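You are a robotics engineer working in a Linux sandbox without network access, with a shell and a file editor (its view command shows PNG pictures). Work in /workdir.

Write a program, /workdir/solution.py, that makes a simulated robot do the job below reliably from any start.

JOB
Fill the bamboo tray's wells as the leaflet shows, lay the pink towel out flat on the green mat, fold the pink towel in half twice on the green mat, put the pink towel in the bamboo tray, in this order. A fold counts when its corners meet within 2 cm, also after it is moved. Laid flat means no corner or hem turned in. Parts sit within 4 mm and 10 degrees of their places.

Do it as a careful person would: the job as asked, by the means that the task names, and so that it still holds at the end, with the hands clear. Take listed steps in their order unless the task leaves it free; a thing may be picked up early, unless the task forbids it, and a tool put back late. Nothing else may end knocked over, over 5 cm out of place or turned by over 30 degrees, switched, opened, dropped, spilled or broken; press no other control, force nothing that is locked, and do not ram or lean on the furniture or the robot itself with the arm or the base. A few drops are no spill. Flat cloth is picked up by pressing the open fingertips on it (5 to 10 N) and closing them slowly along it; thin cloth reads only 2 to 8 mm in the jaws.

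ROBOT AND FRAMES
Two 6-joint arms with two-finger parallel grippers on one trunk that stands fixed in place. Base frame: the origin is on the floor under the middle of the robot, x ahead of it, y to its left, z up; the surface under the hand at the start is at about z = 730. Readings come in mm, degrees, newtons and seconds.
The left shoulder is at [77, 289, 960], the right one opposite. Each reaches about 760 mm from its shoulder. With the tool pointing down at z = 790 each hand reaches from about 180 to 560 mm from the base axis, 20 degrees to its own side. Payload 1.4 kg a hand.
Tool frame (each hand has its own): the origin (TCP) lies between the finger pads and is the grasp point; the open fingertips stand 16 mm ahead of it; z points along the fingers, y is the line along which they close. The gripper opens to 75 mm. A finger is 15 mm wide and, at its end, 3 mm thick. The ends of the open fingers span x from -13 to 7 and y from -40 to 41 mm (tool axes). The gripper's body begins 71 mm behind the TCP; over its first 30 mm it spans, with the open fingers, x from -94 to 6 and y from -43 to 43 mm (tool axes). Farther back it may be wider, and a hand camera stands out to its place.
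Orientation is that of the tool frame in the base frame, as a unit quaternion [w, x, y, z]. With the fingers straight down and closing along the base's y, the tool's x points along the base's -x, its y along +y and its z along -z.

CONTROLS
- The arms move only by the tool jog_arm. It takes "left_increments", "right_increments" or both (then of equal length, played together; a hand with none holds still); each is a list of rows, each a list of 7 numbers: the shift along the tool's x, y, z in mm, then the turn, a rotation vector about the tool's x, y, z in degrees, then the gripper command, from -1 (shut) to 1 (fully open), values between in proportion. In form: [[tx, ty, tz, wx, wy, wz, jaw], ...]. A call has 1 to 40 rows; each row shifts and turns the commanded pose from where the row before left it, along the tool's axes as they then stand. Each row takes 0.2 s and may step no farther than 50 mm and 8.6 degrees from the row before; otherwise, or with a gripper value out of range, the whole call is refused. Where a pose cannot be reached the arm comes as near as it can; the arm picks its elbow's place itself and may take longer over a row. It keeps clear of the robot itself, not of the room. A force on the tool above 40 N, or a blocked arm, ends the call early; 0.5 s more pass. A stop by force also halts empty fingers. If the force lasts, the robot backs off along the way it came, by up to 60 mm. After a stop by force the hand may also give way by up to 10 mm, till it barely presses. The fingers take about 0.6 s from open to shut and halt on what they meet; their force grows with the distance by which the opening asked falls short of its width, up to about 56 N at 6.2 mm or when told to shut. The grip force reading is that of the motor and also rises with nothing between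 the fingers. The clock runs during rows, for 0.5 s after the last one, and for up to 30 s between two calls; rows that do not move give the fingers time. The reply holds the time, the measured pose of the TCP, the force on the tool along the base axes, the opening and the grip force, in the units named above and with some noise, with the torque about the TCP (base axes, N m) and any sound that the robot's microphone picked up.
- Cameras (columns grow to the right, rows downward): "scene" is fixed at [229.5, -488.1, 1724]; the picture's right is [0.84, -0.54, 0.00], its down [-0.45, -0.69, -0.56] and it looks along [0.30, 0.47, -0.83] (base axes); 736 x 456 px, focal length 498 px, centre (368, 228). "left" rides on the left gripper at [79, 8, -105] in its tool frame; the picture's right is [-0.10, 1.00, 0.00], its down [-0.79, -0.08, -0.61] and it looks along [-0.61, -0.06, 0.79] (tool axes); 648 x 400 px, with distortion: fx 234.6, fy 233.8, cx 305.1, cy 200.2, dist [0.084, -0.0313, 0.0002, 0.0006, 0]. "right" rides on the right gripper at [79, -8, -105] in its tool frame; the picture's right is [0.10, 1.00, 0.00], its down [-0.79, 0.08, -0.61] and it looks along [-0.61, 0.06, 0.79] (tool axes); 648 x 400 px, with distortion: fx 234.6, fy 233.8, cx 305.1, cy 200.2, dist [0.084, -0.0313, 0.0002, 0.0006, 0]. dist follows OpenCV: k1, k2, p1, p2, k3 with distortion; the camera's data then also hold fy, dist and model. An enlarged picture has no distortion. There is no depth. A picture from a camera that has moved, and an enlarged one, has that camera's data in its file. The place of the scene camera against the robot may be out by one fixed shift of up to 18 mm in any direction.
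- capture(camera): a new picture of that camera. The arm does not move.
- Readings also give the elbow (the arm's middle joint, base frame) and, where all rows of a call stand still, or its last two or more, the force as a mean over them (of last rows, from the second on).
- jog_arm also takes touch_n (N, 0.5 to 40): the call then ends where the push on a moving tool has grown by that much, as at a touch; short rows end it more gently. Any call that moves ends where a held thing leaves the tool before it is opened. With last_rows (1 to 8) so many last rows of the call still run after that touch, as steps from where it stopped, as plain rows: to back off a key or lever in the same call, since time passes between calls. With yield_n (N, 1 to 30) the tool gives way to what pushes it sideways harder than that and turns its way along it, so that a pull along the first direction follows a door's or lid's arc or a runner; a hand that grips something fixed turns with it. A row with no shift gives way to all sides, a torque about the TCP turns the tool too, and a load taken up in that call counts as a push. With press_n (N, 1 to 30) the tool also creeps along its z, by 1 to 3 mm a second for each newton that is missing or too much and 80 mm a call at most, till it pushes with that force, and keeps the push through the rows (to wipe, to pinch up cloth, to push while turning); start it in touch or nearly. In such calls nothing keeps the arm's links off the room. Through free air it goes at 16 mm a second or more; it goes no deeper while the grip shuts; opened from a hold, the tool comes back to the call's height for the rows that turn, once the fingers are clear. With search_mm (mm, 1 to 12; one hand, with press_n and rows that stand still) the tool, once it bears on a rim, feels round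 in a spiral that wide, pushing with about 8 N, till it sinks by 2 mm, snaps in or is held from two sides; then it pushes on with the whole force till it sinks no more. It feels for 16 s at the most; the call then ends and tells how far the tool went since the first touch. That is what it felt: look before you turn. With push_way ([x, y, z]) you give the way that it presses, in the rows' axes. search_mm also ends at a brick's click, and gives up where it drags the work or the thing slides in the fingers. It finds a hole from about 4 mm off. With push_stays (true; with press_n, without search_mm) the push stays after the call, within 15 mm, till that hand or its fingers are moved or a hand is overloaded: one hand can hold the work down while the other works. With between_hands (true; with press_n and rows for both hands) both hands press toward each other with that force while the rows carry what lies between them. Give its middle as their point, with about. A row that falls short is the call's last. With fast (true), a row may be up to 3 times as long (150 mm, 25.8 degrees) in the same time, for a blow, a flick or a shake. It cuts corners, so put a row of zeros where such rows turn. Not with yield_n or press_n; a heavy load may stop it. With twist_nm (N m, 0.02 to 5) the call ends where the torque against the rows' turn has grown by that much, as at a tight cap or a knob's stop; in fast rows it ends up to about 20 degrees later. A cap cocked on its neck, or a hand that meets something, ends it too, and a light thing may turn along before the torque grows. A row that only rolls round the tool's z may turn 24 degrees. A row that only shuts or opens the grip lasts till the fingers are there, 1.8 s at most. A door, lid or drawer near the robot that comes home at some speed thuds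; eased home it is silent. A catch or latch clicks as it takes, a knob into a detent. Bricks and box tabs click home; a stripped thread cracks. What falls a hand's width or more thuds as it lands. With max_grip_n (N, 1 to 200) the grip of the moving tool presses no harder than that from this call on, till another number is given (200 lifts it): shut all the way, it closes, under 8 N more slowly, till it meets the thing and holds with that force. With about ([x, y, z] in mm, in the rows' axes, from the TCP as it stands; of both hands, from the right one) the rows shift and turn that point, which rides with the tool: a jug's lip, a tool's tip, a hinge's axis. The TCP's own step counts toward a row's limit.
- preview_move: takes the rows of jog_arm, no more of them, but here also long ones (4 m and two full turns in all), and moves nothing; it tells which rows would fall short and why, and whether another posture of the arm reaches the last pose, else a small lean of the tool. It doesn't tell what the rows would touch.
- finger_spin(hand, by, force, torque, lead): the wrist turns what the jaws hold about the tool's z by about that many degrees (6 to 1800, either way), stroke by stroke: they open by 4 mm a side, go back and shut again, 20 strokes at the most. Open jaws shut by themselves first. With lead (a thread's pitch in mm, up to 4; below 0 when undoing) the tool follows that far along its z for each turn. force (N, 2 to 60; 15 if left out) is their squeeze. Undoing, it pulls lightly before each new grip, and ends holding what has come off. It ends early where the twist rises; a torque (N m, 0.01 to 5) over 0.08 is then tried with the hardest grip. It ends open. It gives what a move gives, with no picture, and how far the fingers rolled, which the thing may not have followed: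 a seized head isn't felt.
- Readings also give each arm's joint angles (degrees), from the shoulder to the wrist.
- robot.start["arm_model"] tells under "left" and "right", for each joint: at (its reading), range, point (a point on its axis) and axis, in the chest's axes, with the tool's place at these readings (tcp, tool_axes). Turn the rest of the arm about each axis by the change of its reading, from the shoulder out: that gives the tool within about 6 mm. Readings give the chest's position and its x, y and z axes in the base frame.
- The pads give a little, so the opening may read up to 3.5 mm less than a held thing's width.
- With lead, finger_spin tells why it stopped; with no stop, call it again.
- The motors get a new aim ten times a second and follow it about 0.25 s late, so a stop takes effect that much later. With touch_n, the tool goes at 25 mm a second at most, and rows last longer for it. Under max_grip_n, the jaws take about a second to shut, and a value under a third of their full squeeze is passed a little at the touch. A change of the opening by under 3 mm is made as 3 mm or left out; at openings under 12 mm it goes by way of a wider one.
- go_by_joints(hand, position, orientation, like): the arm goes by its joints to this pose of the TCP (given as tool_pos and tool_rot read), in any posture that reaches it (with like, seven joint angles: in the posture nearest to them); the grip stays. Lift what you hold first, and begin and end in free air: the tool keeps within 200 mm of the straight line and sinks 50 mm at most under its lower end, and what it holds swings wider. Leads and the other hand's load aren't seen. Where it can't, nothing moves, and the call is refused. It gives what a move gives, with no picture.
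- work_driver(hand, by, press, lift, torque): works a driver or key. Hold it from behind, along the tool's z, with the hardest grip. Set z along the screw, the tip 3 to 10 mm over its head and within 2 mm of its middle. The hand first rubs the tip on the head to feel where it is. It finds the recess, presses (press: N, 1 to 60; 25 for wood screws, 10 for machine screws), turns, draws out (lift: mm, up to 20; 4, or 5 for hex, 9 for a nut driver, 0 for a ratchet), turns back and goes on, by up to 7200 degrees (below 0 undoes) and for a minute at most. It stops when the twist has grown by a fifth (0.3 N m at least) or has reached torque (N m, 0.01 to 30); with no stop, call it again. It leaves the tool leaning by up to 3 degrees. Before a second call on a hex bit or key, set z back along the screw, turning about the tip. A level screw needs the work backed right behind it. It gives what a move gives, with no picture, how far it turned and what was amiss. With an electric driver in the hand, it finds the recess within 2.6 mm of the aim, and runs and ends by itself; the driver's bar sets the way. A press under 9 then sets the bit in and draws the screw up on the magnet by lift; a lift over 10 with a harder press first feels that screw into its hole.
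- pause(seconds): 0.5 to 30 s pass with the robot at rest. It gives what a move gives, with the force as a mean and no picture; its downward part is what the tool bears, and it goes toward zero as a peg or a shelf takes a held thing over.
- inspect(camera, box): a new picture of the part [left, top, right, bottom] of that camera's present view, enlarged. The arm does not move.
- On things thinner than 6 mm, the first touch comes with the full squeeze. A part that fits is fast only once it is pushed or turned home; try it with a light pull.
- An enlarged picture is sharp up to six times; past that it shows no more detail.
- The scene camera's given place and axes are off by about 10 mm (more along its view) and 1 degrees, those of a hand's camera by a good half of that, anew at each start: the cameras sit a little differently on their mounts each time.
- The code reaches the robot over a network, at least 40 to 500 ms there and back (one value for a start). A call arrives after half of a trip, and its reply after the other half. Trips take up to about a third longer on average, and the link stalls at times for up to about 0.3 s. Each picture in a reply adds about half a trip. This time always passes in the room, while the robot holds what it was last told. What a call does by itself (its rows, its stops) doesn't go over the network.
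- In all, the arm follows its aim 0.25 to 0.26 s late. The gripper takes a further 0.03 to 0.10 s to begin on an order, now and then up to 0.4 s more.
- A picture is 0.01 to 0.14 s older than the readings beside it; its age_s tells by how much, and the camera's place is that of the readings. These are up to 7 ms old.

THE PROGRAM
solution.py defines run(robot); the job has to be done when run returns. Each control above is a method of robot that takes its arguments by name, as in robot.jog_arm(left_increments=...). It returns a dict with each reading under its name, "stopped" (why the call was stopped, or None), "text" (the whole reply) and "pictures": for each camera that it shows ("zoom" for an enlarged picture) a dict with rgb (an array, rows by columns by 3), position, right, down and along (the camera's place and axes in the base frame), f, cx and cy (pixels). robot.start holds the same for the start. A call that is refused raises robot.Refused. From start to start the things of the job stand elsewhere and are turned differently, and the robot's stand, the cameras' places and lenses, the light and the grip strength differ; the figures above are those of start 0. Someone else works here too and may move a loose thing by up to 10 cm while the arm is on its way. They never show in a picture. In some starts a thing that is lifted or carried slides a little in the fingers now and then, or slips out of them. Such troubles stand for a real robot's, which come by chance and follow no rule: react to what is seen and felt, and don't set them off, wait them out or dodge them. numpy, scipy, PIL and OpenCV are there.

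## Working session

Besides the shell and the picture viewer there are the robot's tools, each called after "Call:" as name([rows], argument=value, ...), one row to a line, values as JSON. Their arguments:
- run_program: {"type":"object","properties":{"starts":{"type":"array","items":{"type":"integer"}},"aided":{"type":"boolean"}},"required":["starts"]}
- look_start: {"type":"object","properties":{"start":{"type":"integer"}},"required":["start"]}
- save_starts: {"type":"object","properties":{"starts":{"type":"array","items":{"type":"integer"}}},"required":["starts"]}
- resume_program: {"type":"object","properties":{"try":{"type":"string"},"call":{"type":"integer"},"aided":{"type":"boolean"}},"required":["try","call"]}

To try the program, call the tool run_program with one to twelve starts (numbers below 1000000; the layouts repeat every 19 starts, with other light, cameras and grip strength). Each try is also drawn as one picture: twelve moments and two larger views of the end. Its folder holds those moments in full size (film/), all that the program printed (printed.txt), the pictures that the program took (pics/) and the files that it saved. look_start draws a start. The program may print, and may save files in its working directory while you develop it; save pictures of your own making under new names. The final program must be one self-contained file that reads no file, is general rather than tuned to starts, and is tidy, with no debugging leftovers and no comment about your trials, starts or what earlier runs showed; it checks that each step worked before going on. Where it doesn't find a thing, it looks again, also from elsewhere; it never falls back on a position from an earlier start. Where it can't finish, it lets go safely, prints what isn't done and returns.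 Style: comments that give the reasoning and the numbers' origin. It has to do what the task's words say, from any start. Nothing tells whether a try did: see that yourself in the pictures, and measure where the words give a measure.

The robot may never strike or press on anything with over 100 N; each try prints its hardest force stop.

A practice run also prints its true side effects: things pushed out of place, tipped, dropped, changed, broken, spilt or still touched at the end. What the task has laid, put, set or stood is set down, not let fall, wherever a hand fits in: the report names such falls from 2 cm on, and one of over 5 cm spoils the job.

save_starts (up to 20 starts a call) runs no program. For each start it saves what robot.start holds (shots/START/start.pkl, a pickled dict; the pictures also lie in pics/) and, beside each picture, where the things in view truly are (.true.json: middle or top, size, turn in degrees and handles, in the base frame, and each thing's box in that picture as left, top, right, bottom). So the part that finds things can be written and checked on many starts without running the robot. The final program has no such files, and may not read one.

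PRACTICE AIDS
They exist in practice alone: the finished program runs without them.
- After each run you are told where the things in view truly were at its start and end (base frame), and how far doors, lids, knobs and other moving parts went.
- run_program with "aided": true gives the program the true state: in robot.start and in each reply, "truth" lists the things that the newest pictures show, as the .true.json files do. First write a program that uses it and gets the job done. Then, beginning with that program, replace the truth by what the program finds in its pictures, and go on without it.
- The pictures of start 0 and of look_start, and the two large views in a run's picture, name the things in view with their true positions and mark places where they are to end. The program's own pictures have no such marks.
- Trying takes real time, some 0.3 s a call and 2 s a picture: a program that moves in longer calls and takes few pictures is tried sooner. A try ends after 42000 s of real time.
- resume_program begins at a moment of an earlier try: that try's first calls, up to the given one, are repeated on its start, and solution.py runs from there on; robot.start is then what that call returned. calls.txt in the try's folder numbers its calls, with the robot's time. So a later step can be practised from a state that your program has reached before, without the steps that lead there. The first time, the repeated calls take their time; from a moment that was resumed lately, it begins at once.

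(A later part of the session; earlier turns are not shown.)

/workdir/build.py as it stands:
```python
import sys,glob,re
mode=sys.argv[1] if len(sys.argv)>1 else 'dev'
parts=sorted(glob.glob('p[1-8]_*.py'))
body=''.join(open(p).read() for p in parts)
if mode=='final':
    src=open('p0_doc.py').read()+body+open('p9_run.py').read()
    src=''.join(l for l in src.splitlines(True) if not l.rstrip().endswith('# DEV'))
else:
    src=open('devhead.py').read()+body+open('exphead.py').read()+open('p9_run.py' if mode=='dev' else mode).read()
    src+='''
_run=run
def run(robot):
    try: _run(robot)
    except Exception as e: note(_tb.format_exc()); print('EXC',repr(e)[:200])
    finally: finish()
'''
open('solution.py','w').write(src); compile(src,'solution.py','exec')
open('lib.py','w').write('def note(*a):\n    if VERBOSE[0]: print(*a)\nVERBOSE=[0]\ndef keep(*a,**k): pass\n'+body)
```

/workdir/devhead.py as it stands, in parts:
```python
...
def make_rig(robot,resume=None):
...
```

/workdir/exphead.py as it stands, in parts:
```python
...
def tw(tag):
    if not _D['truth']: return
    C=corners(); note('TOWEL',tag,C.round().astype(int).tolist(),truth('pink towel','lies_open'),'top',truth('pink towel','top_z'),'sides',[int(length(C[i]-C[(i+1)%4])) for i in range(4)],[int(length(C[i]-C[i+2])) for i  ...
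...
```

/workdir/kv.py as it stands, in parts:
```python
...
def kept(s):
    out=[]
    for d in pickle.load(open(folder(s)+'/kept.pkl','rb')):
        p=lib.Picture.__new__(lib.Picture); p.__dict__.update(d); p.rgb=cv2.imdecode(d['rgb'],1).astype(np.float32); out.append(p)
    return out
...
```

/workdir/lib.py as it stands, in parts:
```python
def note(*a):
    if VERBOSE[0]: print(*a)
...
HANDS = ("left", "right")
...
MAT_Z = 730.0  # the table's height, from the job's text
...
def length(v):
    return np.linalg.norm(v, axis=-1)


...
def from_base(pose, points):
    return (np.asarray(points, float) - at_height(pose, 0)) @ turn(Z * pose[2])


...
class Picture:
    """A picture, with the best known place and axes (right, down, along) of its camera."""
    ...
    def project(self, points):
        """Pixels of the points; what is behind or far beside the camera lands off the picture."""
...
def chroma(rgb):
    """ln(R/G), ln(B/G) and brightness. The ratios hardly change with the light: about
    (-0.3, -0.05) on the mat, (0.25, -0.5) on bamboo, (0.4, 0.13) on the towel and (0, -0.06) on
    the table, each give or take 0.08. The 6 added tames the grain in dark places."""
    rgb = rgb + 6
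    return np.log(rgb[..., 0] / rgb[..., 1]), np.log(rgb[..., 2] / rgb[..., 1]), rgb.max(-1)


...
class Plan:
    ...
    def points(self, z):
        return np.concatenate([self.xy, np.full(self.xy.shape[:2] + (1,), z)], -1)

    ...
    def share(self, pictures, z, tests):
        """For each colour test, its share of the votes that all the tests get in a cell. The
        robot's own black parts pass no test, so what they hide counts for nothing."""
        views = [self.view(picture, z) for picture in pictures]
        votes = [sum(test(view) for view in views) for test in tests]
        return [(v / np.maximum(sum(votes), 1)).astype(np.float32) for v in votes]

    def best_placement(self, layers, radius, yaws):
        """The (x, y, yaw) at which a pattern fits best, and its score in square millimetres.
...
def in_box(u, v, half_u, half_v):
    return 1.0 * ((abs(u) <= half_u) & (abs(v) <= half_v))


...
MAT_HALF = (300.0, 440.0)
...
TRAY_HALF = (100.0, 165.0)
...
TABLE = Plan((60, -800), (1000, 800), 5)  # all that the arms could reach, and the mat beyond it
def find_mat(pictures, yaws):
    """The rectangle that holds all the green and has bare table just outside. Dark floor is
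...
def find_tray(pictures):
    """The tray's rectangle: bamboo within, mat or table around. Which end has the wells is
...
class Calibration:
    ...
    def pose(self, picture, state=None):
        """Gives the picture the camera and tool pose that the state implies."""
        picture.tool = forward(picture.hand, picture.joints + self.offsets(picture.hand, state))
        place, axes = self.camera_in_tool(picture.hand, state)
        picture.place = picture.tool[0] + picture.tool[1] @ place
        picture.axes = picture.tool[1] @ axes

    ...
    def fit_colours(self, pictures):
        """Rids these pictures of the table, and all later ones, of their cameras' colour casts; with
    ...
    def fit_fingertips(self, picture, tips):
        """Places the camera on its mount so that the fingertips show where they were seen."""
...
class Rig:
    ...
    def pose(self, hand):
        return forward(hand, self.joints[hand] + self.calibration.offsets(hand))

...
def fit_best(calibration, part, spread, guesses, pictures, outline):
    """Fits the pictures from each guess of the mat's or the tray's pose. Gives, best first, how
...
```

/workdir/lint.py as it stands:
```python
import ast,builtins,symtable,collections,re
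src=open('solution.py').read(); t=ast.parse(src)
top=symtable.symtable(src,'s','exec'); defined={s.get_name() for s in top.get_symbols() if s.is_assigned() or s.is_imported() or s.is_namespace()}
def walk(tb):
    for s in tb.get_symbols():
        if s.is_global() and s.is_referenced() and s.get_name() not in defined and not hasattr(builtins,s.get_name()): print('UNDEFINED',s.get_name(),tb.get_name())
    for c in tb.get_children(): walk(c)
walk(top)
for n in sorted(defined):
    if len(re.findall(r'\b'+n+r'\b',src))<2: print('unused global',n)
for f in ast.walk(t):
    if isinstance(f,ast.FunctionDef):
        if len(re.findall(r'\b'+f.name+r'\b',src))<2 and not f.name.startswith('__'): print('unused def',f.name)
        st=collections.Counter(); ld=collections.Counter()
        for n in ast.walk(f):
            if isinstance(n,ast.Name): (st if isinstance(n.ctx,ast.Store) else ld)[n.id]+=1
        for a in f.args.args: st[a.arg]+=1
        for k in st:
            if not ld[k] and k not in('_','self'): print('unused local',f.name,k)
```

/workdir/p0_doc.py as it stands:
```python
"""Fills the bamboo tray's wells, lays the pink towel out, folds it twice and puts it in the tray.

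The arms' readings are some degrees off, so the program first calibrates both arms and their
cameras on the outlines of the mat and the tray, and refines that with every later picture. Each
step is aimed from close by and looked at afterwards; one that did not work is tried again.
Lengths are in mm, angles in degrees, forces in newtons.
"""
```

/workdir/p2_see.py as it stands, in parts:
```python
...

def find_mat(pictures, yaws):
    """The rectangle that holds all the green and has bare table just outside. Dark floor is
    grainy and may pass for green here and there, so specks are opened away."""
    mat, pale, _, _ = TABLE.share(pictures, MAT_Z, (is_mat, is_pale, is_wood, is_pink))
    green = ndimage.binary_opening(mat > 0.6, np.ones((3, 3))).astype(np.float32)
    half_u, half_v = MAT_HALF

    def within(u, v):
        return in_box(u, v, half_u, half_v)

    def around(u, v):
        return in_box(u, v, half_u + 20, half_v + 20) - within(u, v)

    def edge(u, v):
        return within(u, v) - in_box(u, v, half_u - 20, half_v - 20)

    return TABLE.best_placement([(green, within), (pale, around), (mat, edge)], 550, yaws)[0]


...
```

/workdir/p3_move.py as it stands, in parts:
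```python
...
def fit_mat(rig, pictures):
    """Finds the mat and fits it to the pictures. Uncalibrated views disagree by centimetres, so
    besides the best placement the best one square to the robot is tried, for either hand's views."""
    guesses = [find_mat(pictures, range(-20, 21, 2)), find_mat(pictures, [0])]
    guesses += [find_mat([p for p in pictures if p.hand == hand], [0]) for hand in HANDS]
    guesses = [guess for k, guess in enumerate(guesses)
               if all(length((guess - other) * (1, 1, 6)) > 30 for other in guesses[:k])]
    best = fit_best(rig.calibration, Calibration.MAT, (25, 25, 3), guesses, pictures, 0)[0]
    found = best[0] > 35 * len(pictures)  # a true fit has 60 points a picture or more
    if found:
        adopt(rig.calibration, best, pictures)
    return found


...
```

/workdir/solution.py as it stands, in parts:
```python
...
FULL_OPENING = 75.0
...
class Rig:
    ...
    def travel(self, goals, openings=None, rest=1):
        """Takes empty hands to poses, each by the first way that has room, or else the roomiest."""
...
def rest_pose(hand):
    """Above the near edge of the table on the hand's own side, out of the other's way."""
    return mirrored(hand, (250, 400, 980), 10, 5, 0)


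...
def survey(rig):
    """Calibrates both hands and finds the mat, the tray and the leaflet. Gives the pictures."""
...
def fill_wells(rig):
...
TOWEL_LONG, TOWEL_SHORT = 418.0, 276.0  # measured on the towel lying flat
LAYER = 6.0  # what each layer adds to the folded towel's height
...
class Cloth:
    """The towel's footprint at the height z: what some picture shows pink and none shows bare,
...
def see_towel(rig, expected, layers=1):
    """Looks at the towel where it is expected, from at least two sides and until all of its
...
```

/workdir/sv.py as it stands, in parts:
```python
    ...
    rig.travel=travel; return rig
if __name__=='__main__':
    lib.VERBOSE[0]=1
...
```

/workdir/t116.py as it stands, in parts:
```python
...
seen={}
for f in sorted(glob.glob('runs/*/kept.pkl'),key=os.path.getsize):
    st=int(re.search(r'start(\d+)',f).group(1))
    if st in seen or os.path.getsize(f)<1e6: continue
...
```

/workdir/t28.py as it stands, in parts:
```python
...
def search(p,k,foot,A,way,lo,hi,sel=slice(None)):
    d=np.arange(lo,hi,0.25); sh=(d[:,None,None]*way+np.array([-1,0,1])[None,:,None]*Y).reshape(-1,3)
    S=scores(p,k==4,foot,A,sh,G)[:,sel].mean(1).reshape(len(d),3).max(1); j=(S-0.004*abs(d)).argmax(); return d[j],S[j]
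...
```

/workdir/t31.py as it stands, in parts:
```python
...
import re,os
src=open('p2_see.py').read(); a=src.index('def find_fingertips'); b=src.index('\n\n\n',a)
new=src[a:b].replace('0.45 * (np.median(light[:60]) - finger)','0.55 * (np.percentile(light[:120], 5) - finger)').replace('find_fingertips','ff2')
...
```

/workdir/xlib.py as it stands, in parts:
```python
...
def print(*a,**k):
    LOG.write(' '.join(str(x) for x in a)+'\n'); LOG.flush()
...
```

View /workdir/v/a.png

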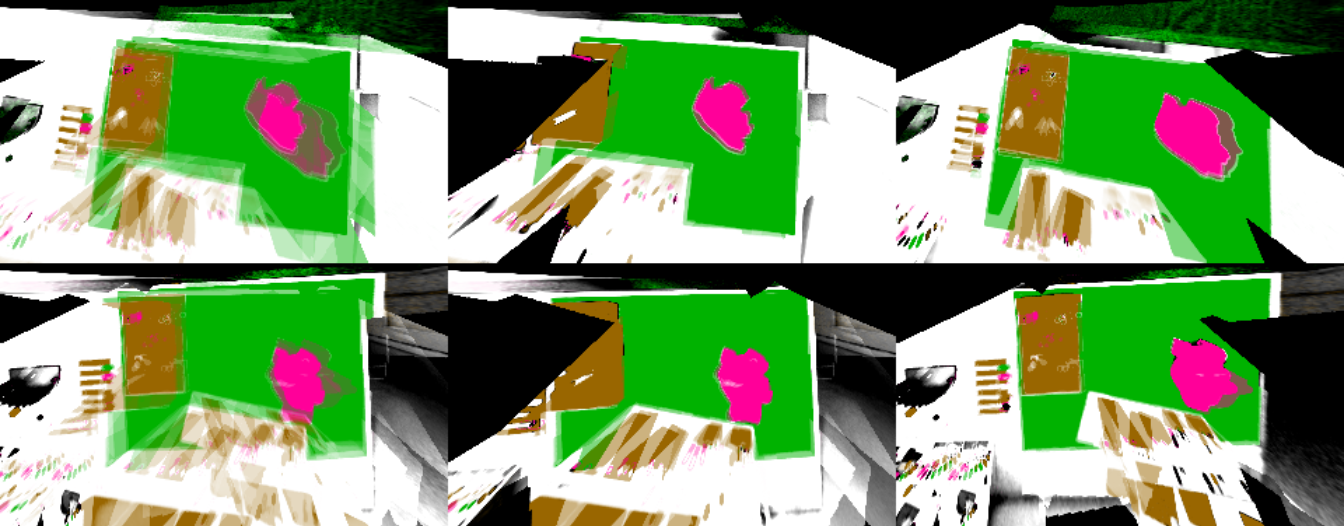

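```bash
cd /workdir && nproc && cat > t118.py <<'E'
import glob,pickle,cv2,numpy as np,re,os,sys
from multiprocessing import Pool
import lib
from lib import *
np.set_printoptions(precision=0,suppress=True,linewidth=200)
def load(f):
    K=[k for k in pickle.load(open(f,'rb')) if k['tag']=='survey']
    if len(K)<8: return None
    S=pickle.load(open(f.replace('kept','states'),'rb')); c=S[min(S)]['cal']
    cal=Calibration.__new__(Calibration); cal.mount=c['mount']; cal.state=np.zeros(42); cal.state[cal.TRAY]=(-5000,0,0)
    cal.cov=np.diag(np.r_[cal.SPREAD,cal.SPREAD,np.ones(6)]**2); cal.empty_wells=set(range(5)); cal.gains={h:np.ones(3) for h in HANDS}
    ref=K[0]['state']
    if len(ref)!=42: return None
    ps=[]
    for k in K[:8]:
        p=Picture.__new__(Picture); p.__dict__.update(k); p.rgb=cv2.imdecode(k['rgb'],-1).astype('float32'); ps.append(p)
    for p in ps[:2]:
        cal.pose(p,ref); tips=p.project(p.tool[0]+cal.TIPS@p.tool[1].T); cal.fit_fingertips(p,tips)
    for p in ps: cal.pose(p)
    return cal,ps,ref
def fm2(pictures,yaws,w):
    mat, pale, wood, _ = TABLE.share(pictures, MAT_Z, (is_mat, is_pale, is_wood, is_pink))
    green = ndimage.binary_opening(mat > 0.6, np.ones((3, 3))).astype(np.float32)
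    t=find_tray(pictures)
    if t is not None:
        u,v,_=from_base(t,TABLE.points(0)).transpose(2,0,1); green=np.maximum(green,w*in_box(u,v,*TRAY_HALF)).astype(np.float32)
    hu,hv=MAT_HALF
    within=lambda u,v:in_box(u,v,hu,hv)
    return TABLE.best_placement([(green,within),(pale,lambda u,v:in_box(u,v,hu+20,hv+20)-within(u,v)),(mat,lambda u,v:within(u,v)-in_box(u,v,hu-20,hv-20))],550,yaws)[0]
def job(f):
    cv2.setNumThreads(1)
    try: r=load(f)
    except Exception as e: return None
    if r is None: return None
    cal,ps,ref=r; cal.fit_colours(ps)
    G=[find_mat(ps,range(-20,21,2)),find_mat(ps,[0]),find_mat(ps[0::2],[0]),find_mat(ps[1::2],[0]),fm2(ps,range(-20,21,2),1),fm2(ps,[0],1)]
    out=[]
    for g in G:
        n,s,_=fit_best(cal,Calibration.MAT,(25,25,3),[g],ps,0)[0]; out.append((int(n),bool(n and length((s[36:39]-ref[36:39])*(1,1,6))<20)))
    return f,out
if __name__=='__main__':
    by={}
    for f in sorted(glob.glob('runs/*/kept.pkl')):
        if os.path.getsize(f)>2e6 and os.path.exists(f.replace('kept','states')) and 'fits' in open(f.replace('kept.pkl','log.txt')).read(): by[int(re.search(r'start(\d+)',f).group(1))]=f
    with Pool(min(os.cpu_count(),6)) as P: R=[r for r in P.map(job,list(by.values())) if r]
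    ok=np.array([[o[1] for o in r[1]] for r in R]); print(len(R),ok.sum(0),np.bincount(ok[:,:4].sum(1)))
    for r,o in zip(R,ok):
        if o[:4].sum()<3 or not o[4:].all(): print(r)
    print('true min',sorted(max([n for n,o in r[1] if o],default=0) for r in R)[:8],'false max',sorted([n for r in R for n,o in r[1] if not o])[-8:])
E
time OMP_NUM_THREADS=1 OPENBLAS_NUM_THREADS=1 timeout 560 python3 t118.py
```

```text
2
88 [82 84 88 83 88 88] [ 0  3  2  2 81]
('runs/093_start9/kept.pkl', [(315, False), (338, False), (637, True), (333, False), (631, True), (637, True)])
('runs/106_start104/kept.pkl', [(354, False), (756, True), (756, True), (426, False), (754, True), (756, True)])
('runs/108_start142/kept.pkl', [(357, False), (368, False), (794, True), (446, False), (793, True), (794, True)])
('runs/111_start180/kept.pkl', [(406, False), (401, False), (797, True), (796, True), (796, True), (797, True)])
('runs/114_start199/kept.pkl', [(421, False), (429, False), (770, True), (452, False), (771, True), (771, True)])
true min [617, 622, 637, 642, 661, 664, 678, 679] false max [406, 421, 426, 429, 433, 446, 449, 452]
real	3m41.879s
user	7m14.835s
sys	0m3.439s
```

```bash
cd /workdir && python3 - <<'E'
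def sub(f,a,b):
    s=open(f).read(); assert s.count(a)==1,(f,a,s.count(a)); open(f,'w').write(s.replace(a,b))
sub('p2_see.py','''def find_mat(pictures, yaws):
    """The rectangle that holds all the green and has bare table just outside. Dark floor is
    grainy and may pass for green here and there, so specks are opened away."""
''','''def find_mat(pictures, yaws, tray=None):
    """The rectangle that holds all the green, and the tray if its pose is given, and has bare table
    just outside. Dark floor is grainy and may pass for green here and there, so specks are opened away."""
''')
sub('p2_see.py','''    half_u, half_v = MAT_HALF

    def within(u, v):
        return in_box(u, v, half_u, half_v)

    def around(u, v):
        return in_box(u, v, half_u + 20''','''    if tray is not None:
        green[(abs(from_base(tray, TABLE.points(0))[..., :2]) <= TRAY_HALF).all(-1)] = 1
    half_u, half_v = MAT_HALF

    def within(u, v):
        return in_box(u, v, half_u, half_v)

    def around(u, v):
        return in_box(u, v, half_u + 20''')
sub('p3_move.py','''    guesses = [find_mat(pictures, range(-20, 21, 2)), find_mat(pictures, [0])]
''','''    guesses = [find_mat(pictures, range(-20, 21, 2), find_tray(pictures)), find_mat(pictures, [0])]
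''')
E
python3 build.py final; python3 lint.py; awk 'length>110' solution.py; cp solution.py final_117.txt; cp final_115.txt solution.py; python3 sv.py 116_start218 116_start181 | grep  "fits\|OK\|FAIL"; ls shots | tr '\n' ' '
```

```text
fits [array([510.,  15.,  -4.]), array([565.,  90.,   0.])] [764, 440]
fits [array([ 390., -310.,   90.]), array([ 390., -310.,  -90.])] [17, 484]
OK 3 [493.    7.2  -0.3] [ 382.6 -312.5  -90.2] [ 605. -120.   -2.]
fits [array([435.,  55.,   2.]), array([475.,  50.,   0.])] [652, 658]
fits [array([ 365., -250.,   90.]), array([ 365., -250.,  -90.])] [20, 561]
OK 3 [461.8  71.3   0.8] [ 356.6 -250.5  -89.1] [590.  90. -14.]
0 1 10 11 12 13 14 15 16 17 18 19 2 20 21 22 23 24 25 26 27 28 29 3 30 31 32 33 34 35 36 37 38 4 5 6 7 8 9 
```

Call:
save_starts(starts=[1000,1001,1002,1003,1004,1005,1006,1007,1008,1009,1010,1011,1012,1013,1014,1015,1016,1017,1018,1019])

```text
shots/1000: start.pkl, pics/000_scene.true.json, pics/000_right.true.json, pics/000_left.true.json
shots/1001: start.pkl, pics/000_scene.true.json, pics/000_right.true.json, pics/000_left.true.json
shots/1002: start.pkl, pics/000_scene.true.json, pics/000_right.true.json, pics/000_left.true.json
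shots/1003: start.pkl, pics/000_scene.true.json, pics/000_right.true.json, pics/000_left.true.json
shots/1004: start.pkl, pics/000_scene.true.json, pics/000_right.true.json, pics/000_left.true.json
shots/1005: start.pkl, pics/000_scene.true.json, pics/000_right.true.json, pics/000_left.true.json
shots/1006: start.pkl, pics/000_scene.true.json, pics/000_right.true.json, pics/000_left.true.json
shots/1007: start.pkl, pics/000_scene.true.json, pics/000_right.true.json, pics/000_left.true.json
shots/1008: start.pkl, pics/000_scene.true.json, pics/000_right.true.json, pics/000_left.true.json
shots/1009: start.pkl, pics/000_scene.true.json, pics/000_right.true.json, pics/000_left.true.json
shots/1010: start.pkl, pics/000_scene.true.json, pics/000_right.true.json, pics/000_left.true.json
shots/1011: start.pkl, pics/000_scene.true.json, pics/000_right.true.json, pics/000_left.true.json
shots/1012: start.pkl, pics/000_scene.true.json, pics/000_right.true.json, pics/000_left.true.json
shots/1013: start.pkl, pics/000_scene.true.json, pics/000_right.true.json, pics/000_left.true.json
shots/1014: start.pkl, pics/000_scene.true.json, pics/000_right.true.json, pics/000_left.true.json
shots/1015: start.pkl, pics/000_scene.true.json, pics/000_right.true.json, pics/000_left.true.json
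shots/1016: start.pkl, pics/000_scene.true.json, pics/000_right.true.json, pics/000_left.true.json
shots/1017: start.pkl, pics/000_scene.true.json, pics/000_right.true.json, pics/000_left.true.json
shots/1018: start.pkl, pics/000_scene.true.json, pics/000_right.true.json, pics/000_left.true.json
shots/1019: start.pkl, pics/000_scene.true.json, pics/000_right.true.json, pics/000_left.true.json
```

Call:
save_starts(starts=[1020,1021,1022,1023,1024,1025,1026,1027,1028,1029,1030,1031,1032,1033,1034,1035,1036,1037,1038,1039])

```text
shots/1020: start.pkl, pics/000_scene.true.json, pics/000_right.true.json, pics/000_left.true.json
shots/1021: start.pkl, pics/000_scene.true.json, pics/000_right.true.json, pics/000_left.true.json
shots/1022: start.pkl, pics/000_scene.true.json, pics/000_right.true.json, pics/000_left.true.json
shots/1023: start.pkl, pics/000_scene.true.json, pics/000_right.true.json, pics/000_left.true.json
shots/1024: start.pkl, pics/000_scene.true.json, pics/000_right.true.json, pics/000_left.true.json
shots/1025: start.pkl, pics/000_scene.true.json, pics/000_right.true.json, pics/000_left.true.json
shots/1026: start.pkl, pics/000_scene.true.json, pics/000_right.true.json, pics/000_left.true.json
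shots/1027: start.pkl, pics/000_scene.true.json, pics/000_right.true.json, pics/000_left.true.json
shots/1028: start.pkl, pics/000_scene.true.json, pics/000_right.true.json, pics/000_left.true.json
shots/1029: start.pkl, pics/000_scene.true.json, pics/000_right.true.json, pics/000_left.true.json
shots/1030: start.pkl, pics/000_scene.true.json, pics/000_right.true.json, pics/000_left.true.json
shots/1031: start.pkl, pics/000_scene.true.json, pics/000_right.true.json, pics/000_left.true.json
shots/1032: start.pkl, pics/000_scene.true.json, pics/000_right.true.json, pics/000_left.true.json
shots/1033: start.pkl, pics/000_scene.true.json, pics/000_right.true.json, pics/000_left.true.json
shots/1034: start.pkl, pics/000_scene.true.json, pics/000_right.true.json, pics/000_left.true.json
shots/1035: start.pkl, pics/000_scene.true.json, pics/000_right.true.json, pics/000_left.true.json
shots/1036: start.pkl, pics/000_scene.true.json, pics/000_right.true.json, pics/000_left.true.json
shots/1037: start.pkl, pics/000_scene.true.json, pics/000_right.true.json, pics/000_left.true.json
shots/1038: start.pkl, pics/000_scene.true.json, pics/000_right.true.json, pics/000_left.true.json
shots/1039: start.pkl, pics/000_scene.true.json, pics/000_right.true.json, pics/000_left.true.json
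```

Call:
save_starts(starts=[1040,1041,1042,1043,1044,1045,1046,1047,1048,1049,1050,1051,1052,1053,1054,1055,1056,1057,1058,1059])

```text
shots/1040: start.pkl, pics/000_scene.true.json, pics/000_right.true.json, pics/000_left.true.json
shots/1041: start.pkl, pics/000_scene.true.json, pics/000_right.true.json, pics/000_left.true.json
shots/1042: start.pkl, pics/000_scene.true.json, pics/000_right.true.json, pics/000_left.true.json
shots/1043: start.pkl, pics/000_scene.true.json, pics/000_right.true.json, pics/000_left.true.json
shots/1044: start.pkl, pics/000_scene.true.json, pics/000_right.true.json, pics/000_left.true.json
shots/1045: start.pkl, pics/000_scene.true.json, pics/000_right.true.json, pics/000_left.true.json
shots/1046: start.pkl, pics/000_scene.true.json, pics/000_right.true.json, pics/000_left.true.json
shots/1047: start.pkl, pics/000_scene.true.json, pics/000_right.true.json, pics/000_left.true.json
shots/1048: start.pkl, pics/000_scene.true.json, pics/000_right.true.json, pics/000_left.true.json
shots/1049: start.pkl, pics/000_scene.true.json, pics/000_right.true.json, pics/000_left.true.json
shots/1050: start.pkl, pics/000_scene.true.json, pics/000_right.true.json, pics/000_left.true.json
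shots/1051: start.pkl, pics/000_scene.true.json, pics/000_right.true.json, pics/000_left.true.json
shots/1052: start.pkl, pics/000_scene.true.json, pics/000_right.true.json, pics/000_left.true.json
shots/1053: start.pkl, pics/000_scene.true.json, pics/000_right.true.json, pics/000_left.true.json
shots/1054: start.pkl, pics/000_scene.true.json, pics/000_right.true.json, pics/000_left.true.json
shots/1055: start.pkl, pics/000_scene.true.json, pics/000_right.true.json, pics/000_left.true.json
shots/1056: start.pkl, pics/000_scene.true.json, pics/000_right.true.json, pics/000_left.true.json
shots/1057: start.pkl, pics/000_scene.true.json, pics/000_right.true.json, pics/000_left.true.json
shots/1058: start.pkl, pics/000_scene.true.json, pics/000_right.true.json, pics/000_left.true.json
shots/1059: start.pkl, pics/000_scene.true.json, pics/000_right.true.json, pics/000_left.true.json
```

```bash
cd /workdir && cat > t119.py <<'E'
import pickle,glob,numpy as np,cv2
from lib import *
R=[]
for f in glob.glob('shots/*/start.pkl'):
    s=pickle.load(open(f,'rb')); o=[int(f.split('/')[1])]
    for h,q in (('left',20),('right',8)):
        r,b,l=chroma(cv2.blur(np.float32(s['pictures'][h]['rgb']),(8,8))[4::8,4::8]); ok=(l>50)&(l<250); g=ok&(r<np.percentile(r[ok],q)); o+=[np.median(r[g])+.305,np.median(b[g])+.045,np.median(l[g])/100]
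    R.append(o)
R=np.array(R); np.set_printoptions(precision=2,suppress=True,linewidth=200)
e=np.maximum(np.hypot(R[:,1],R[:,2]),np.hypot(R[:,4],R[:,5])); print(R[np.argsort(-e)[:12]]); print(R[:,[3,6]].min(0),R[:,[3,6]].max(0))
E
python3 t119.py
```

```text
[[1050.     -0.04    0.03    1.07    0.24   -0.1     1.3 ]
 [1034.      0.05    0.      1.12    0.18   -0.08    1.48]
 [1011.      0.13   -0.1     1.13   -0.03    0.01    1.07]
 [1032.      0.12   -0.1     1.3     0.07   -0.04    1.02]
 [1033.     -0.09    0.09    1.31   -0.13    0.09    0.94]
 [1039.      0.11   -0.1     1.29    0.06   -0.08    1.01]
 [1006.     -0.09    0.08    1.06   -0.11    0.08    0.81]
 [1043.     -0.03   -0.04    1.02   -0.12    0.04    0.86]
 [  28.     -0.03   -0.02    0.75   -0.12    0.04    0.93]
 [1016.     -0.11    0.06    1.03   -0.06    0.01    0.7 ]
 [1057.     -0.04    0.06    1.04   -0.09    0.08    1.17]
 [1054.     -0.     -0.03    0.9    -0.11    0.05    0.91]]
[0.69 0.58] [1.53 1.71]
```

```bash
cd /workdir && cat > exp_parts.py <<'E'

def run(robot):
    rig=make_rig(robot)
    pictures=survey(rig); note('GAINS',{h:(100*np.log(g)).round() for h,g in rig.calibration.gains.items()})
    heap=Cloth(pictures, rig.calibration.mat, MAT_Z + LAYER)
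    fill_wells(rig)
    cloth=see_towel(rig,heap.outline[::15],1); note('HEAP',heap.area/(TOWEL_LONG*TOWEL_SHORT)*100,cloth.area/(TOWEL_LONG*TOWEL_SHORT)*100,cloth.outline.mean(0)); tw('heap')
    rig.travel({hand: rest_pose(hand) for hand in HANDS}, {hand: FULL_OPENING for hand in HANDS})
E
python3 build.py exp_parts.py
```

```text
(no output)
```

Call:
run_program(starts=[218,1011,1032,1033,1039,1006], aided=true)

```text
start 218: the program ran to its end; ended at 218 s after 169 calls; force stops 0; side effects: none; picture: runs/120_start218/film.png
truly, at the start (base frame, mm): base coat bottle middle [435.0, -355.0, 772.0], turned -90.0 degrees; colour coat bottle middle [370.0, -305.0, 772.0], turned -90.0 degrees; gloss coat bottle middle [305.0, -255.0, 772.0], turned -90.0 degrees; nail oil bottle middle [440.0, -255.0, 772.0], turned -90.0 degrees; sanding block middle [300.0, -353.0, 772.0], turned -90.0 degrees; pink towel middle [430.0, 200.0, 755.0], its own corners [[479.0, 296.0, 733.0], [383.0, 202.0, 733.0], [327.0, 128.0, 733.0], [563.0, 257.0, 733.0]], 27% lying open; green mat top [510.0, 15.0, 730.0], turned 90.0 degrees; bamboo tray top [373.0, -305.0, 735.0], turned -90.0 degrees; swatch stick middle [474.0, -518.0, 748.0], turned 89.0 degrees; swatch stick middle [508.0, -518.0, 748.0], turned 90.0 degrees; bamboo tray middle [400.0, -305.0, 743.0], turned -90.0 degrees; swatch stick middle [541.0, -518.0, 748.0], turned 91.0 degrees; stick rest middle [560.0, -520.0, 737.0], turned -90.0 degrees; swatch stick middle [579.0, -518.0, 748.0], turned 89.0 degrees
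truly, at the end (base frame, mm): base coat bottle middle [536.0, -228.0, 775.0], turned -89.0 degrees; colour coat bottle middle [537.0, -268.0, 775.0], turned -90.0 degrees; gloss coat bottle middle [537.0, -308.0, 775.0], turned -89.0 degrees; nail oil bottle middle [537.0, -347.0, 775.0], turned -90.0 degrees; sanding block middle [536.0, -385.0, 775.0], turned -90.0 degrees; pink towel middle [430.0, 200.0, 755.0], its own corners [[479.0, 296.0, 733.0], [383.0, 202.0, 733.0], [327.0, 128.0, 733.0], [563.0, 257.0, 733.0]], 27% lying open; green mat top [510.0, 15.0, 730.0], turned 90.0 degrees; bamboo tray top [374.0, -305.0, 735.0], turned -90.0 degrees; bamboo tray middle [400.0, -305.0, 743.0], turned -90.0 degrees; swatch stick middle [474.0, -518.0, 748.0], turned 89.0 degrees; swatch stick middle [508.0, -518.0, 748.0], turned 90.0 degrees; swatch stick middle [541.0, -518.0, 748.0], turned 91.0 degrees; stick rest middle [560.0, -520.0, 737.0], turned -90.0 degrees; swatch stick middle [579.0, -518.0, 748.0], turned 89.0 degrees; swatch stick middle [613.0, -518.0, 748.0], turned 90.0 degrees

start 1011: the program ran to its end; ended at 246 s after 173 calls; force stops 0; side effects: none; picture: runs/120_start1011/film.png
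truly, at the start (base frame, mm): base coat bottle middle [378.0, -283.0, 772.0], turned -175.0 degrees; colour coat bottle middle [422.0, -214.0, 772.0], turned -175.0 degrees; gloss coat bottle middle [466.0, -145.0, 772.0], turned -175.0 degrees; nail oil bottle middle [479.0, -279.0, 772.0], turned -175.0 degrees; sanding block middle [368.0, -149.0, 772.0], turned -175.0 degrees; pink towel middle [493.0, 240.0, 751.0], its own corners [[572.0, 317.0, 733.0], [453.0, 256.0, 732.0], [382.0, 179.0, 733.0], [642.0, 247.0, 733.0]], 29% lying open; green mat top [510.0, 15.0, 730.0], turned 90.0 degrees; bamboo tray top [423.0, -217.0, 735.0], turned -175.0 degrees; swatch stick middle [474.0, -518.0, 748.0], turned 89.0 degrees; swatch stick middle [508.0, -518.0, 748.0], turned 90.0 degrees; bamboo tray middle [425.0, -244.0, 743.0], turned -175.0 degrees; swatch stick middle [542.0, -518.0, 748.0], turned 91.0 degrees; stick rest middle [560.0, -520.0, 737.0], turned -90.0 degrees; swatch stick middle [579.0, -518.0, 748.0], turned 89.0 degrees; swatch stick middle [613.0, -518.0, 748.0], turned 90.0 degrees; fan stand middle [525.0, -735.0, 762.0], turned -90.0 degrees
truly, at the end (base frame, mm): base coat bottle middle [519.0, -375.0, 775.0], turned -174.0 degrees; colour coat bottle middle [477.0, -380.0, 775.0], turned -174.0 degrees; gloss coat bottle middle [438.0, -384.0, 775.0], turned -172.0 degrees; nail oil bottle middle [399.0, -389.0, 775.0], turned -175.0 degrees; sanding block middle [360.0, -393.0, 775.0], turned -173.0 degrees; pink towel middle [493.0, 240.0, 751.0], its own corners [[572.0, 317.0, 733.0], [453.0, 256.0, 732.0], [382.0, 179.0, 733.0], [642.0, 247.0, 733.0]], 29% lying open; green mat top [510.0, 15.0, 730.0], turned 90.0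 degrees; bamboo tray top [422.0, -223.0, 735.0], turned -173.0 degrees; bamboo tray middle [425.0, -249.0, 743.0], turned -173.0 degrees; swatch stick middle [474.0, -518.0, 748.0], turned 89.0 degrees; swatch stick middle [508.0, -518.0, 748.0], turned 90.0 degrees; swatch stick middle [542.0, -518.0, 748.0], turned 91.0 degrees; stick rest middle [560.0, -520.0, 737.0], turned -90.0 degrees; swatch stick middle [579.0, -518.0, 748.0], turned 89.0 degrees; swatch stick middle [613.0, -518.0, 748.0], turned 90.0 degrees

start 1032: the program ran to its end; ended at 248 s after 184 calls; force stops 0; side effects: none; picture: runs/120_start1032/film.png
truly, at the start (base frame, mm): base coat bottle middle [535.0, -405.0, 772.0], turned -90.0 degrees; colour coat bottle middle [470.0, -355.0, 772.0], turned -90.0 degrees; gloss coat bottle middle [405.0, -305.0, 772.0], turned -90.0 degrees; nail oil bottle middle [540.0, -305.0, 772.0], turned -90.0 degrees; sanding block middle [400.0, -403.0, 772.0], turned -90.0 degrees; pink towel middle [584.0, 148.0, 753.0], its own corners [[656.0, 228.0, 733.0], [540.0, 166.0, 733.0], [472.0, 119.0, 733.0], [735.0, 155.0, 733.0]], 28% lying open; green mat top [610.0, -35.0, 730.0], turned 90.0 degrees; bamboo tray top [473.0, -355.0, 735.0], turned -90.0 degrees; bamboo tray middle [500.0, -355.0, 743.0], turned -90.0 degrees; swatch stick middle [574.0, -568.0, 748.0], turned 89.0 degrees; swatch stick middle [608.0, -568.0, 748.0], turned 90.0 degrees
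truly, at the end (base frame, mm): base coat bottle middle [636.0, -277.0, 775.0], turned -90.0 degrees; colour coat bottle middle [636.0, -316.0, 775.0], turned -90.0 degrees; gloss coat bottle middle [638.0, -357.0, 775.0], turned -90.0 degrees; nail oil bottle middle [638.0, -397.0, 775.0], turned -90.0 degrees; sanding block middle [636.0, -435.0, 775.0], turned -90.0 degrees; pink towel middle [584.0, 148.0, 753.0], its own corners [[656.0, 228.0, 733.0], [540.0, 166.0, 733.0], [472.0, 119.0, 733.0], [735.0, 155.0, 733.0]], 28% lying open; green mat top [610.0, -35.0, 730.0], turned 90.0 degrees; bamboo tray top [474.0, -355.0, 735.0], turned -90.0 degrees; bamboo tray middle [500.0, -355.0, 743.0], turned -90.0 degrees; swatch stick middle [574.0, -568.0, 748.0], turned 89.0 degrees

start 1033: the program ran to its end; ended at 213 s after 166 calls; force stops 0; side effects: none; picture: runs/120_start1033/film.png
truly, at the start (base frame, mm): base coat bottle middle [501.0, -246.0, 772.0], turned -76.0 degrees; colour coat bottle middle [426.0, -213.0, 772.0], turned -76.0 degrees; gloss coat bottle middle [351.0, -181.0, 772.0], turned -76.0 degrees; nail oil bottle middle [481.0, -148.0, 772.0], turned -76.0 degrees; sanding block middle [370.0, -277.0, 772.0], turned -76.0 degrees; pink towel middle [501.0, 299.0, 754.0], its own corners [[580.0, 365.0, 733.0], [453.0, 321.0, 733.0], [381.0, 274.0, 733.0], [647.0, 277.0, 737.0]], 26% lying open; green mat top [560.0, 65.0, 730.0], turned 90.0 degrees; bamboo tray top [429.0, -213.0, 735.0], turned -76.0 degrees; bamboo tray middle [455.0, -206.0, 743.0], turned -76.0 degrees
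truly, at the end (base frame, mm): base coat bottle middle [568.0, -97.0, 775.0], turned -77.0 degrees; colour coat bottle middle [578.0, -136.0, 775.0], turned -76.0 degrees; gloss coat bottle middle [588.0, -175.0, 775.0], turned -76.0 degrees; nail oil bottle middle [598.0, -213.0, 775.0], turned -76.0 degrees; sanding block middle [606.0, -250.0, 775.0], turned -75.0 degrees; pink towel middle [501.0, 299.0, 754.0], its own corners [[580.0, 365.0, 733.0], [453.0, 321.0, 733.0], [381.0, 274.0, 733.0], [647.0, 277.0, 737.0]], 26% lying open; green mat top [560.0, 65.0, 730.0], turned 90.0 degrees; bamboo tray top [429.0, -213.0, 735.0], turned -76.0 degrees; swatch stick middle [524.0, -468.0, 748.0], turned 89.0 degrees; swatch stick middle [558.0, -468.0, 748.0], turned 90.0 degrees; bamboo tray middle [455.0, -206.0, 743.0], turned -76.0 degrees; swatch stick middle [591.0, -468.0, 748.0], turned 91.0 degrees; stick rest middle [610.0, -470.0, 737.0], turned -90.0 degrees; swatch stick middle [629.0, -468.0, 748.0], turned 89.0 degrees

start 1039: the program ran to its end; ended at 348 s after 196 calls; force stops 0; side effects: none; picture: runs/120_start1039/film.png
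truly, at the start (base frame, mm): base coat bottle middle [385.0, -305.0, 772.0], turned -90.0 degrees; colour coat bottle middle [320.0, -255.0, 772.0], turned -90.0 degrees; gloss coat bottle middle [255.0, -205.0, 772.0], turned -90.0 degrees; nail oil bottle middle [390.0, -205.0, 772.0], turned -90.0 degrees; sanding block middle [250.0, -303.0, 772.0], turned -90.0 degrees; pink towel middle [364.0, 247.0, 754.0], its own corners [[390.0, 349.0, 733.0], [308.0, 241.0, 733.0], [270.0, 169.0, 733.0], [502.0, 301.0, 733.0]], 26% lying open; green mat top [460.0, 65.0, 730.0], turned 90.0 degrees; bamboo tray top [323.0, -255.0, 735.0], turned -90.0 degrees; bamboo tray middle [350.0, -255.0, 743.0], turned -90.0 degrees; swatch stick middle [424.0, -468.0, 748.0], turned 89.0 degrees; swatch stick middle [458.0, -468.0, 748.0], turned 90.0 degrees; leaflet middle [680.0, -93.0, 863.0], turned -82.0 degrees; swatch stick middle [491.0, -468.0, 748.0], turned 91.0 degrees; swatch stick middle [529.0, -468.0, 748.0], turned 89.0 degrees; stick rest middle [510.0, -470.0, 737.0], turned -90.0 degrees; swatch stick middle [563.0, -468.0, 748.0], turned 90.0 degrees
truly, at the end (base frame, mm): base coat bottle middle [487.0, -178.0, 775.0], turned -90.0 degrees; colour coat bottle middle [486.0, -218.0, 775.0], turned -90.0 degrees; gloss coat bottle middle [248.0, -205.0, 772.0], turned -92.0 degrees; nail oil bottle middle [390.0, -205.0, 772.0], turned -90.0 degrees; sanding block middle [250.0, -303.0, 772.0], turned -90.0 degrees; pink towel middle [364.0, 247.0, 754.0], its own corners [[390.0, 349.0, 733.0], [308.0, 241.0, 733.0], [270.0, 169.0, 733.0], [502.0, 301.0, 733.0]], 26% lying open; green mat top [460.0, 65.0, 730.0], turned 90.0 degrees; bamboo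 tray top [324.0, -255.0, 735.0], turned -90.0 degrees; bamboo tray middle [350.0, -255.0, 743.0], turned -90.0 degrees; swatch stick middle [424.0, -468.0, 748.0], turned 89.0 degrees; swatch stick middle [458.0, -468.0, 748.0], turned 90.0 degrees; swatch stick middle [491.0, -468.0, 748.0], turned 91.0 degrees; swatch stick middle [529.0, -468.0, 748.0], turned 89.0 degrees; stick rest middle [510.0, -470.0, 737.0], turned -90.0 degrees; swatch stick middle [563.0, -468.0, 748.0], turned 90.0 degrees; leaflet middle [680.0, -93.0, 863.0], turned -82.0 degrees
EXC Trouble('the gloss coat does not go into its well')

start 1006: the program ran to its end; ended at 274 s after 174 calls; force stops 0; side effects: none; picture: runs/120_start1006/film.png
truly, at the start (base frame, mm): base coat bottle middle [385.0, -205.0, 772.0], turned -90.0 degrees; colour coat bottle middle [320.0, -155.0, 772.0], turned -90.0 degrees; gloss coat bottle middle [255.0, -105.0, 772.0], turned -90.0 degrees; nail oil bottle middle [390.0, -105.0, 772.0], turned -90.0 degrees; sanding block middle [250.0, -203.0, 772.0], turned -90.0 degrees; pink towel middle [319.0, 370.0, 753.0], its own corners [[370.0, 462.0, 733.0], [262.0, 378.0, 732.0], [214.0, 286.0, 733.0], [482.0, 399.0, 733.0]], 31% lying open; green mat top [460.0, 165.0, 730.0], turned 90.0 degrees; bamboo tray top [323.0, -155.0, 735.0], turned -90.0 degrees; bamboo tray middle [350.0, -155.0, 743.0], turned -90.0 degrees; swatch stick middle [424.0, -368.0, 748.0], turned 89.0 degrees; leaflet middle [703.0, 114.0, 863.0], turned -105.0 degrees; swatch stick middle [458.0, -368.0, 748.0], turned 90.0 degrees; swatch stick middle [491.0, -368.0, 748.0], turned 91.0 degrees
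truly, at the end (base frame, mm): base coat bottle middle [487.0, -77.0, 775.0], turned -90.0 degrees; colour coat bottle middle [487.0, -117.0, 775.0], turned -90.0 degrees; gloss coat bottle middle [485.0, -158.0, 775.0], turned -90.0 degrees; nail oil bottle middle [485.0, -197.0, 775.0], turned -88.0 degrees; sanding block middle [486.0, -235.0, 775.0], turned -90.0 degrees; pink towel middle [319.0, 370.0, 753.0], its own corners [[370.0, 462.0, 733.0], [262.0, 378.0, 732.0], [214.0, 286.0, 733.0], [482.0, 399.0, 733.0]], 31% lying open; green mat top [460.0, 165.0, 730.0], turned 90.0 degrees; bamboo tray top [324.0, -155.0, 735.0], turned -90.0 degrees; swatch stick middle [424.0, -368.0, 748.0], turned 89.0 degrees; swatch stick middle [458.0, -368.0, 748.0], turned 90.0 degrees; swatch stick middle [491.0, -368.0, 748.0], turned 91.0 degrees; stick rest middle [510.0, -370.0, 737.0], turned -90.0 degrees; swatch stick middle [529.0, -368.0, 748.0], turned 89.0 degrees; bamboo tray middle [350.0, -155.0, 743.0], turned -90.0 degrees; fan stand middle [475.0, -585.0, 762.0], turned -90.0 degrees; swatch stick middle [563.0, -368.0, 748.0], turned 90.0 degrees
```

```bash
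cd /workdir && cp final_115.txt solution.py; grep -h "GAINS\|HEAP" runs/120_*/log.txt; grep -v "jog\|observe" runs/120_start1039/log.txt | sed -n 22,90p | cut -c1-220
```

```text
#20 19s GAINS {'left': array([ 4.,  0., -5.]), 'right': array([ 3.,  0., -4.])}
#173 270s HEAP 30.9 30.1 [353.7 353.9 735. ]
#20 15s GAINS {'left': array([-12.,   0.,   8.]), 'right': array([0., 0., 1.])}
#172 242s HEAP 29.0 30.4 [491.3 232.7 735. ]
#20 16s GAINS {'left': array([-9.,  0.,  7.]), 'right': array([-6.,  0.,  3.])}
#183 244s HEAP 29.6 29.2 [591.7 141.3 735. ]
#20 13s GAINS {'left': array([ 6.,  0., -6.]), 'right': array([ 5.,  0., -6.])}
#165 210s HEAP 26.2 26.1 [500.7 302.4 735. ]
#20 19s GAINS {'left': array([-8.,  0.,  7.]), 'right': array([-5.,  0.,  4.])}
#20 14s GAINS {'left': array([13.,  0., -5.]), 'right': array([ 5.,  0., -4.])}
#168 213s HEAP 25.5 26.0 [422.6 194.  735. ]
#56 82s top [-27.6 -10.5  74. ] -135.7 1.2512913
#58 86s centre [2.  1.2 2.6]
#61 91s follow [1. 0. 0.] -1.0 0.7
#61 91s HELD gripped w 15.8 [ 3.   0.  61.8] F [2.2, 0.3, -0.1] true centre-model [ 0.7  0.2 -0.1] tilt 0
#63 93s follow [-0. -0. -1.] 0.0 0.7
#67 99s follow [-0. -0. -1.] 0.0 0.8
#67 99s HELD hover w 15.8 [-1.6 -1.  50.4] F [-3.9, -0.2, -1.3] true centre-model [ 0.2 -1.1 -0.6] tilt 0
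#73 111s HELD pressed 0 w 15.8 [-0.5 -0.2  2.5] F [-0.5, -0.2, 0.5]
#74 114s HELD pressed 0 w 15.8 [-0.8 -0.2 -1.1] F [-0.2, -0.5, 4.7]
#79 119s seated? [0.1 0.  0. ] 1.1317599
#81 124s SPOTERR [([-1, 1], 1.0), ([0, 0], 1.0), ([-2, 1], 0.58), ([-3, 0], 0.45), ([1, -1], 0.69)]
#81 124s plan gloss coat right -60.6 5.0 0
#83 127s sight gloss coat [2. 0. 0.] 0.5 [21 77  8]
#83 127s SPOTERR [([0, 2], 0.46)]
#84 127s top [ 1.1 -0.2 74. ] -135.6 0.9361752
#86 131s centre [-1.4 -0.1  0.9]
#89 135s follow [1. 0. 0.] 0.8 0.7
#89 135s HELD gripped w 15.8 [ 2.6  0.  61.4] F [1.1, -0.3, -0.2] true centre-model [-1.3 -1.   0.1] tilt 0
#91 138s follow [-0. -0. -1.] 0.2 0.9
#96 149s follow [-0. -0. -1.] -0.2 0.8
#103 163s SPOTERR [([-1, 1], 1.0), ([0, 0], 1.0), ([-1, 1], 0.44), ([-2, 0], 0.43), ([0, -1], 0.69)]
#105 168s SPOTERR [([-1, 1], 1.0), ([0, 0], 1.0), ([-2, -1], 0.66), ([-5, -4], 0.58), ([-1, 1], 0.69)]
#105 168s plan gloss coat right -60.7 5.0 0
#105 168s bulge right [(np.float64(-6.19087203839765), (0, 0)), (np.float64(2.2328146538186644), (0, 60))]
#107 174s sight gloss coat [0. 4. 0.] 0.4 [21 82  6]
#107 174s SPOTERR [([-1, 3], 0.44)]
#108 174s top [ 1.  -1.8 74. ] -135.6 0.9256614
#110 177s centre [-1.4 -0.8  0.3]
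#113 182s follow [1. 0. 0.] 0.5 0.7
#113 182s HELD gripped w 15.8 [ 3.2  0.  61.2] F [1.0, 0.8, 0.8] true centre-model [-1.2 -0.5  0.1] tilt 1
#115 184s follow [-0. -0. -1.] 0.5 0.8
#120 196s follow [-0. -0. -1.] 0.0 0.8
#127 209s SPOTERR [([-1, 1], 1.0), ([0, 0], 1.0), ([-1, 1], 0.47), ([-5, -2], 0.44), ([0, -1], 0.69)]
#129 215s SPOTERR [([-1, 1], 1.0), ([0, 0], 1.0), ([1, -1], 0.68), ([-3, -3], 0.6), ([-1, 1], 0.7)]
#129 215s plan gloss coat right -60.8 5.0 0
#131 221s sight gloss coat [-2.  2.  0.] 0.4 [21 82  6]
#131 221s SPOTERR [([-1, 1], 0.45)]
#132 221s top [ 1.6  0.7 74. ] -135.7 0.95769197
#134 225s centre [-1.1 -1.5  1.1]
#137 229s follow [1. 0. 0.] 0.2 0.7
#137 229s HELD gripped w 15.6 [ 3.1  0.  61.8] F [0.5, 0.5, 0.0] true centre-model [-1.1 -0.9  0.1] tilt 0
#139 232s follow [-0. -0. -1.] 0.5 0.9
#144 244s follow [-0. -0. -1.] 0.0 0.8
#151 257s SPOTERR [([-1, 1], 1.0), ([0, 0], 1.0), ([2, -1], 0.47), ([-2, 0], 0.41), ([0, -1], 0.69)]
#153 262s SPOTERR [([-1, 1], 1.0), ([0, 0], 1.0), ([-1, -1], 0.68), ([-5, -4], 0.58), ([-1, 1], 0.69)]
#153 262s plan gloss coat right -60.7 5.0 0
#153 262s bulge right [(np.float64(-7.3855251308308425), (0, 0)), (np.float64(1.3400293989637007), (0, 60))]
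#155 268s sight gloss coat [0. 4. 0.] 0.4 [21 82  8]
#155 268s SPOTERR [([0, 3], 0.44)]
#156 268s top [ 1.  -1.4 74. ] -135.6 0.9240094
#158 271s centre [-2.1 -1.2  0.1]
#161 276s follow [1. 0. 0.] 0.2 0.7
#161 276s HELD gripped w 15.8 [ 2.3  0.  61.2] F [1.5, -0.2, 1.2] true centre-model [-0.9 -0.7  0.1] tilt 1
#163 278s follow [-0. -0. -1.] 0.2 0.8
#168 290s follow [-0. -0. -1.] 0.0 0.8
#175 303s SPOTERR [([-1, 1], 1.0), ([0, 0], 1.0), ([2, -1], 0.4), ([-2, 0], 0.42), ([0, -1], 0.69)]
#177 309s SPOTERR [([-1, 1], 1.0), ([0, 0], 1.0), ([1, -3], 0.63), ([-3, -3], 0.59), ([-1, 1], 0.7)]
#177 309s plan gloss coat right -60.7 5.0 0
#179 315s sight gloss coat [-2.  6.  0.] 0.4 [21 84  7]
#179 315s SPOTERR [([-1, 3], 0.44)]
#180 315s top [ 1.  -1.8 74. ] -135.7 0.9422577
#182 319s centre [-0.2 -0.3  0.4]
#184 322s follow [1. 0. 0.] -0.8 0.7
#184 322s HELD gripped w 15.8 [ 2.8  0.  60.9] F [0.1, -0.1, 2.6] true centre-model [-0.8 -0.6  0.1] tilt 1
#186 325s follow [-0. -0. -1.] 0.8 0.8
#191 337s follow [-0. -0. -1.] -0.2 0.8
#196 348s Traceback (most recent call last):
  File "solution.py", line 2801, in run
    try: _run(robot)
```

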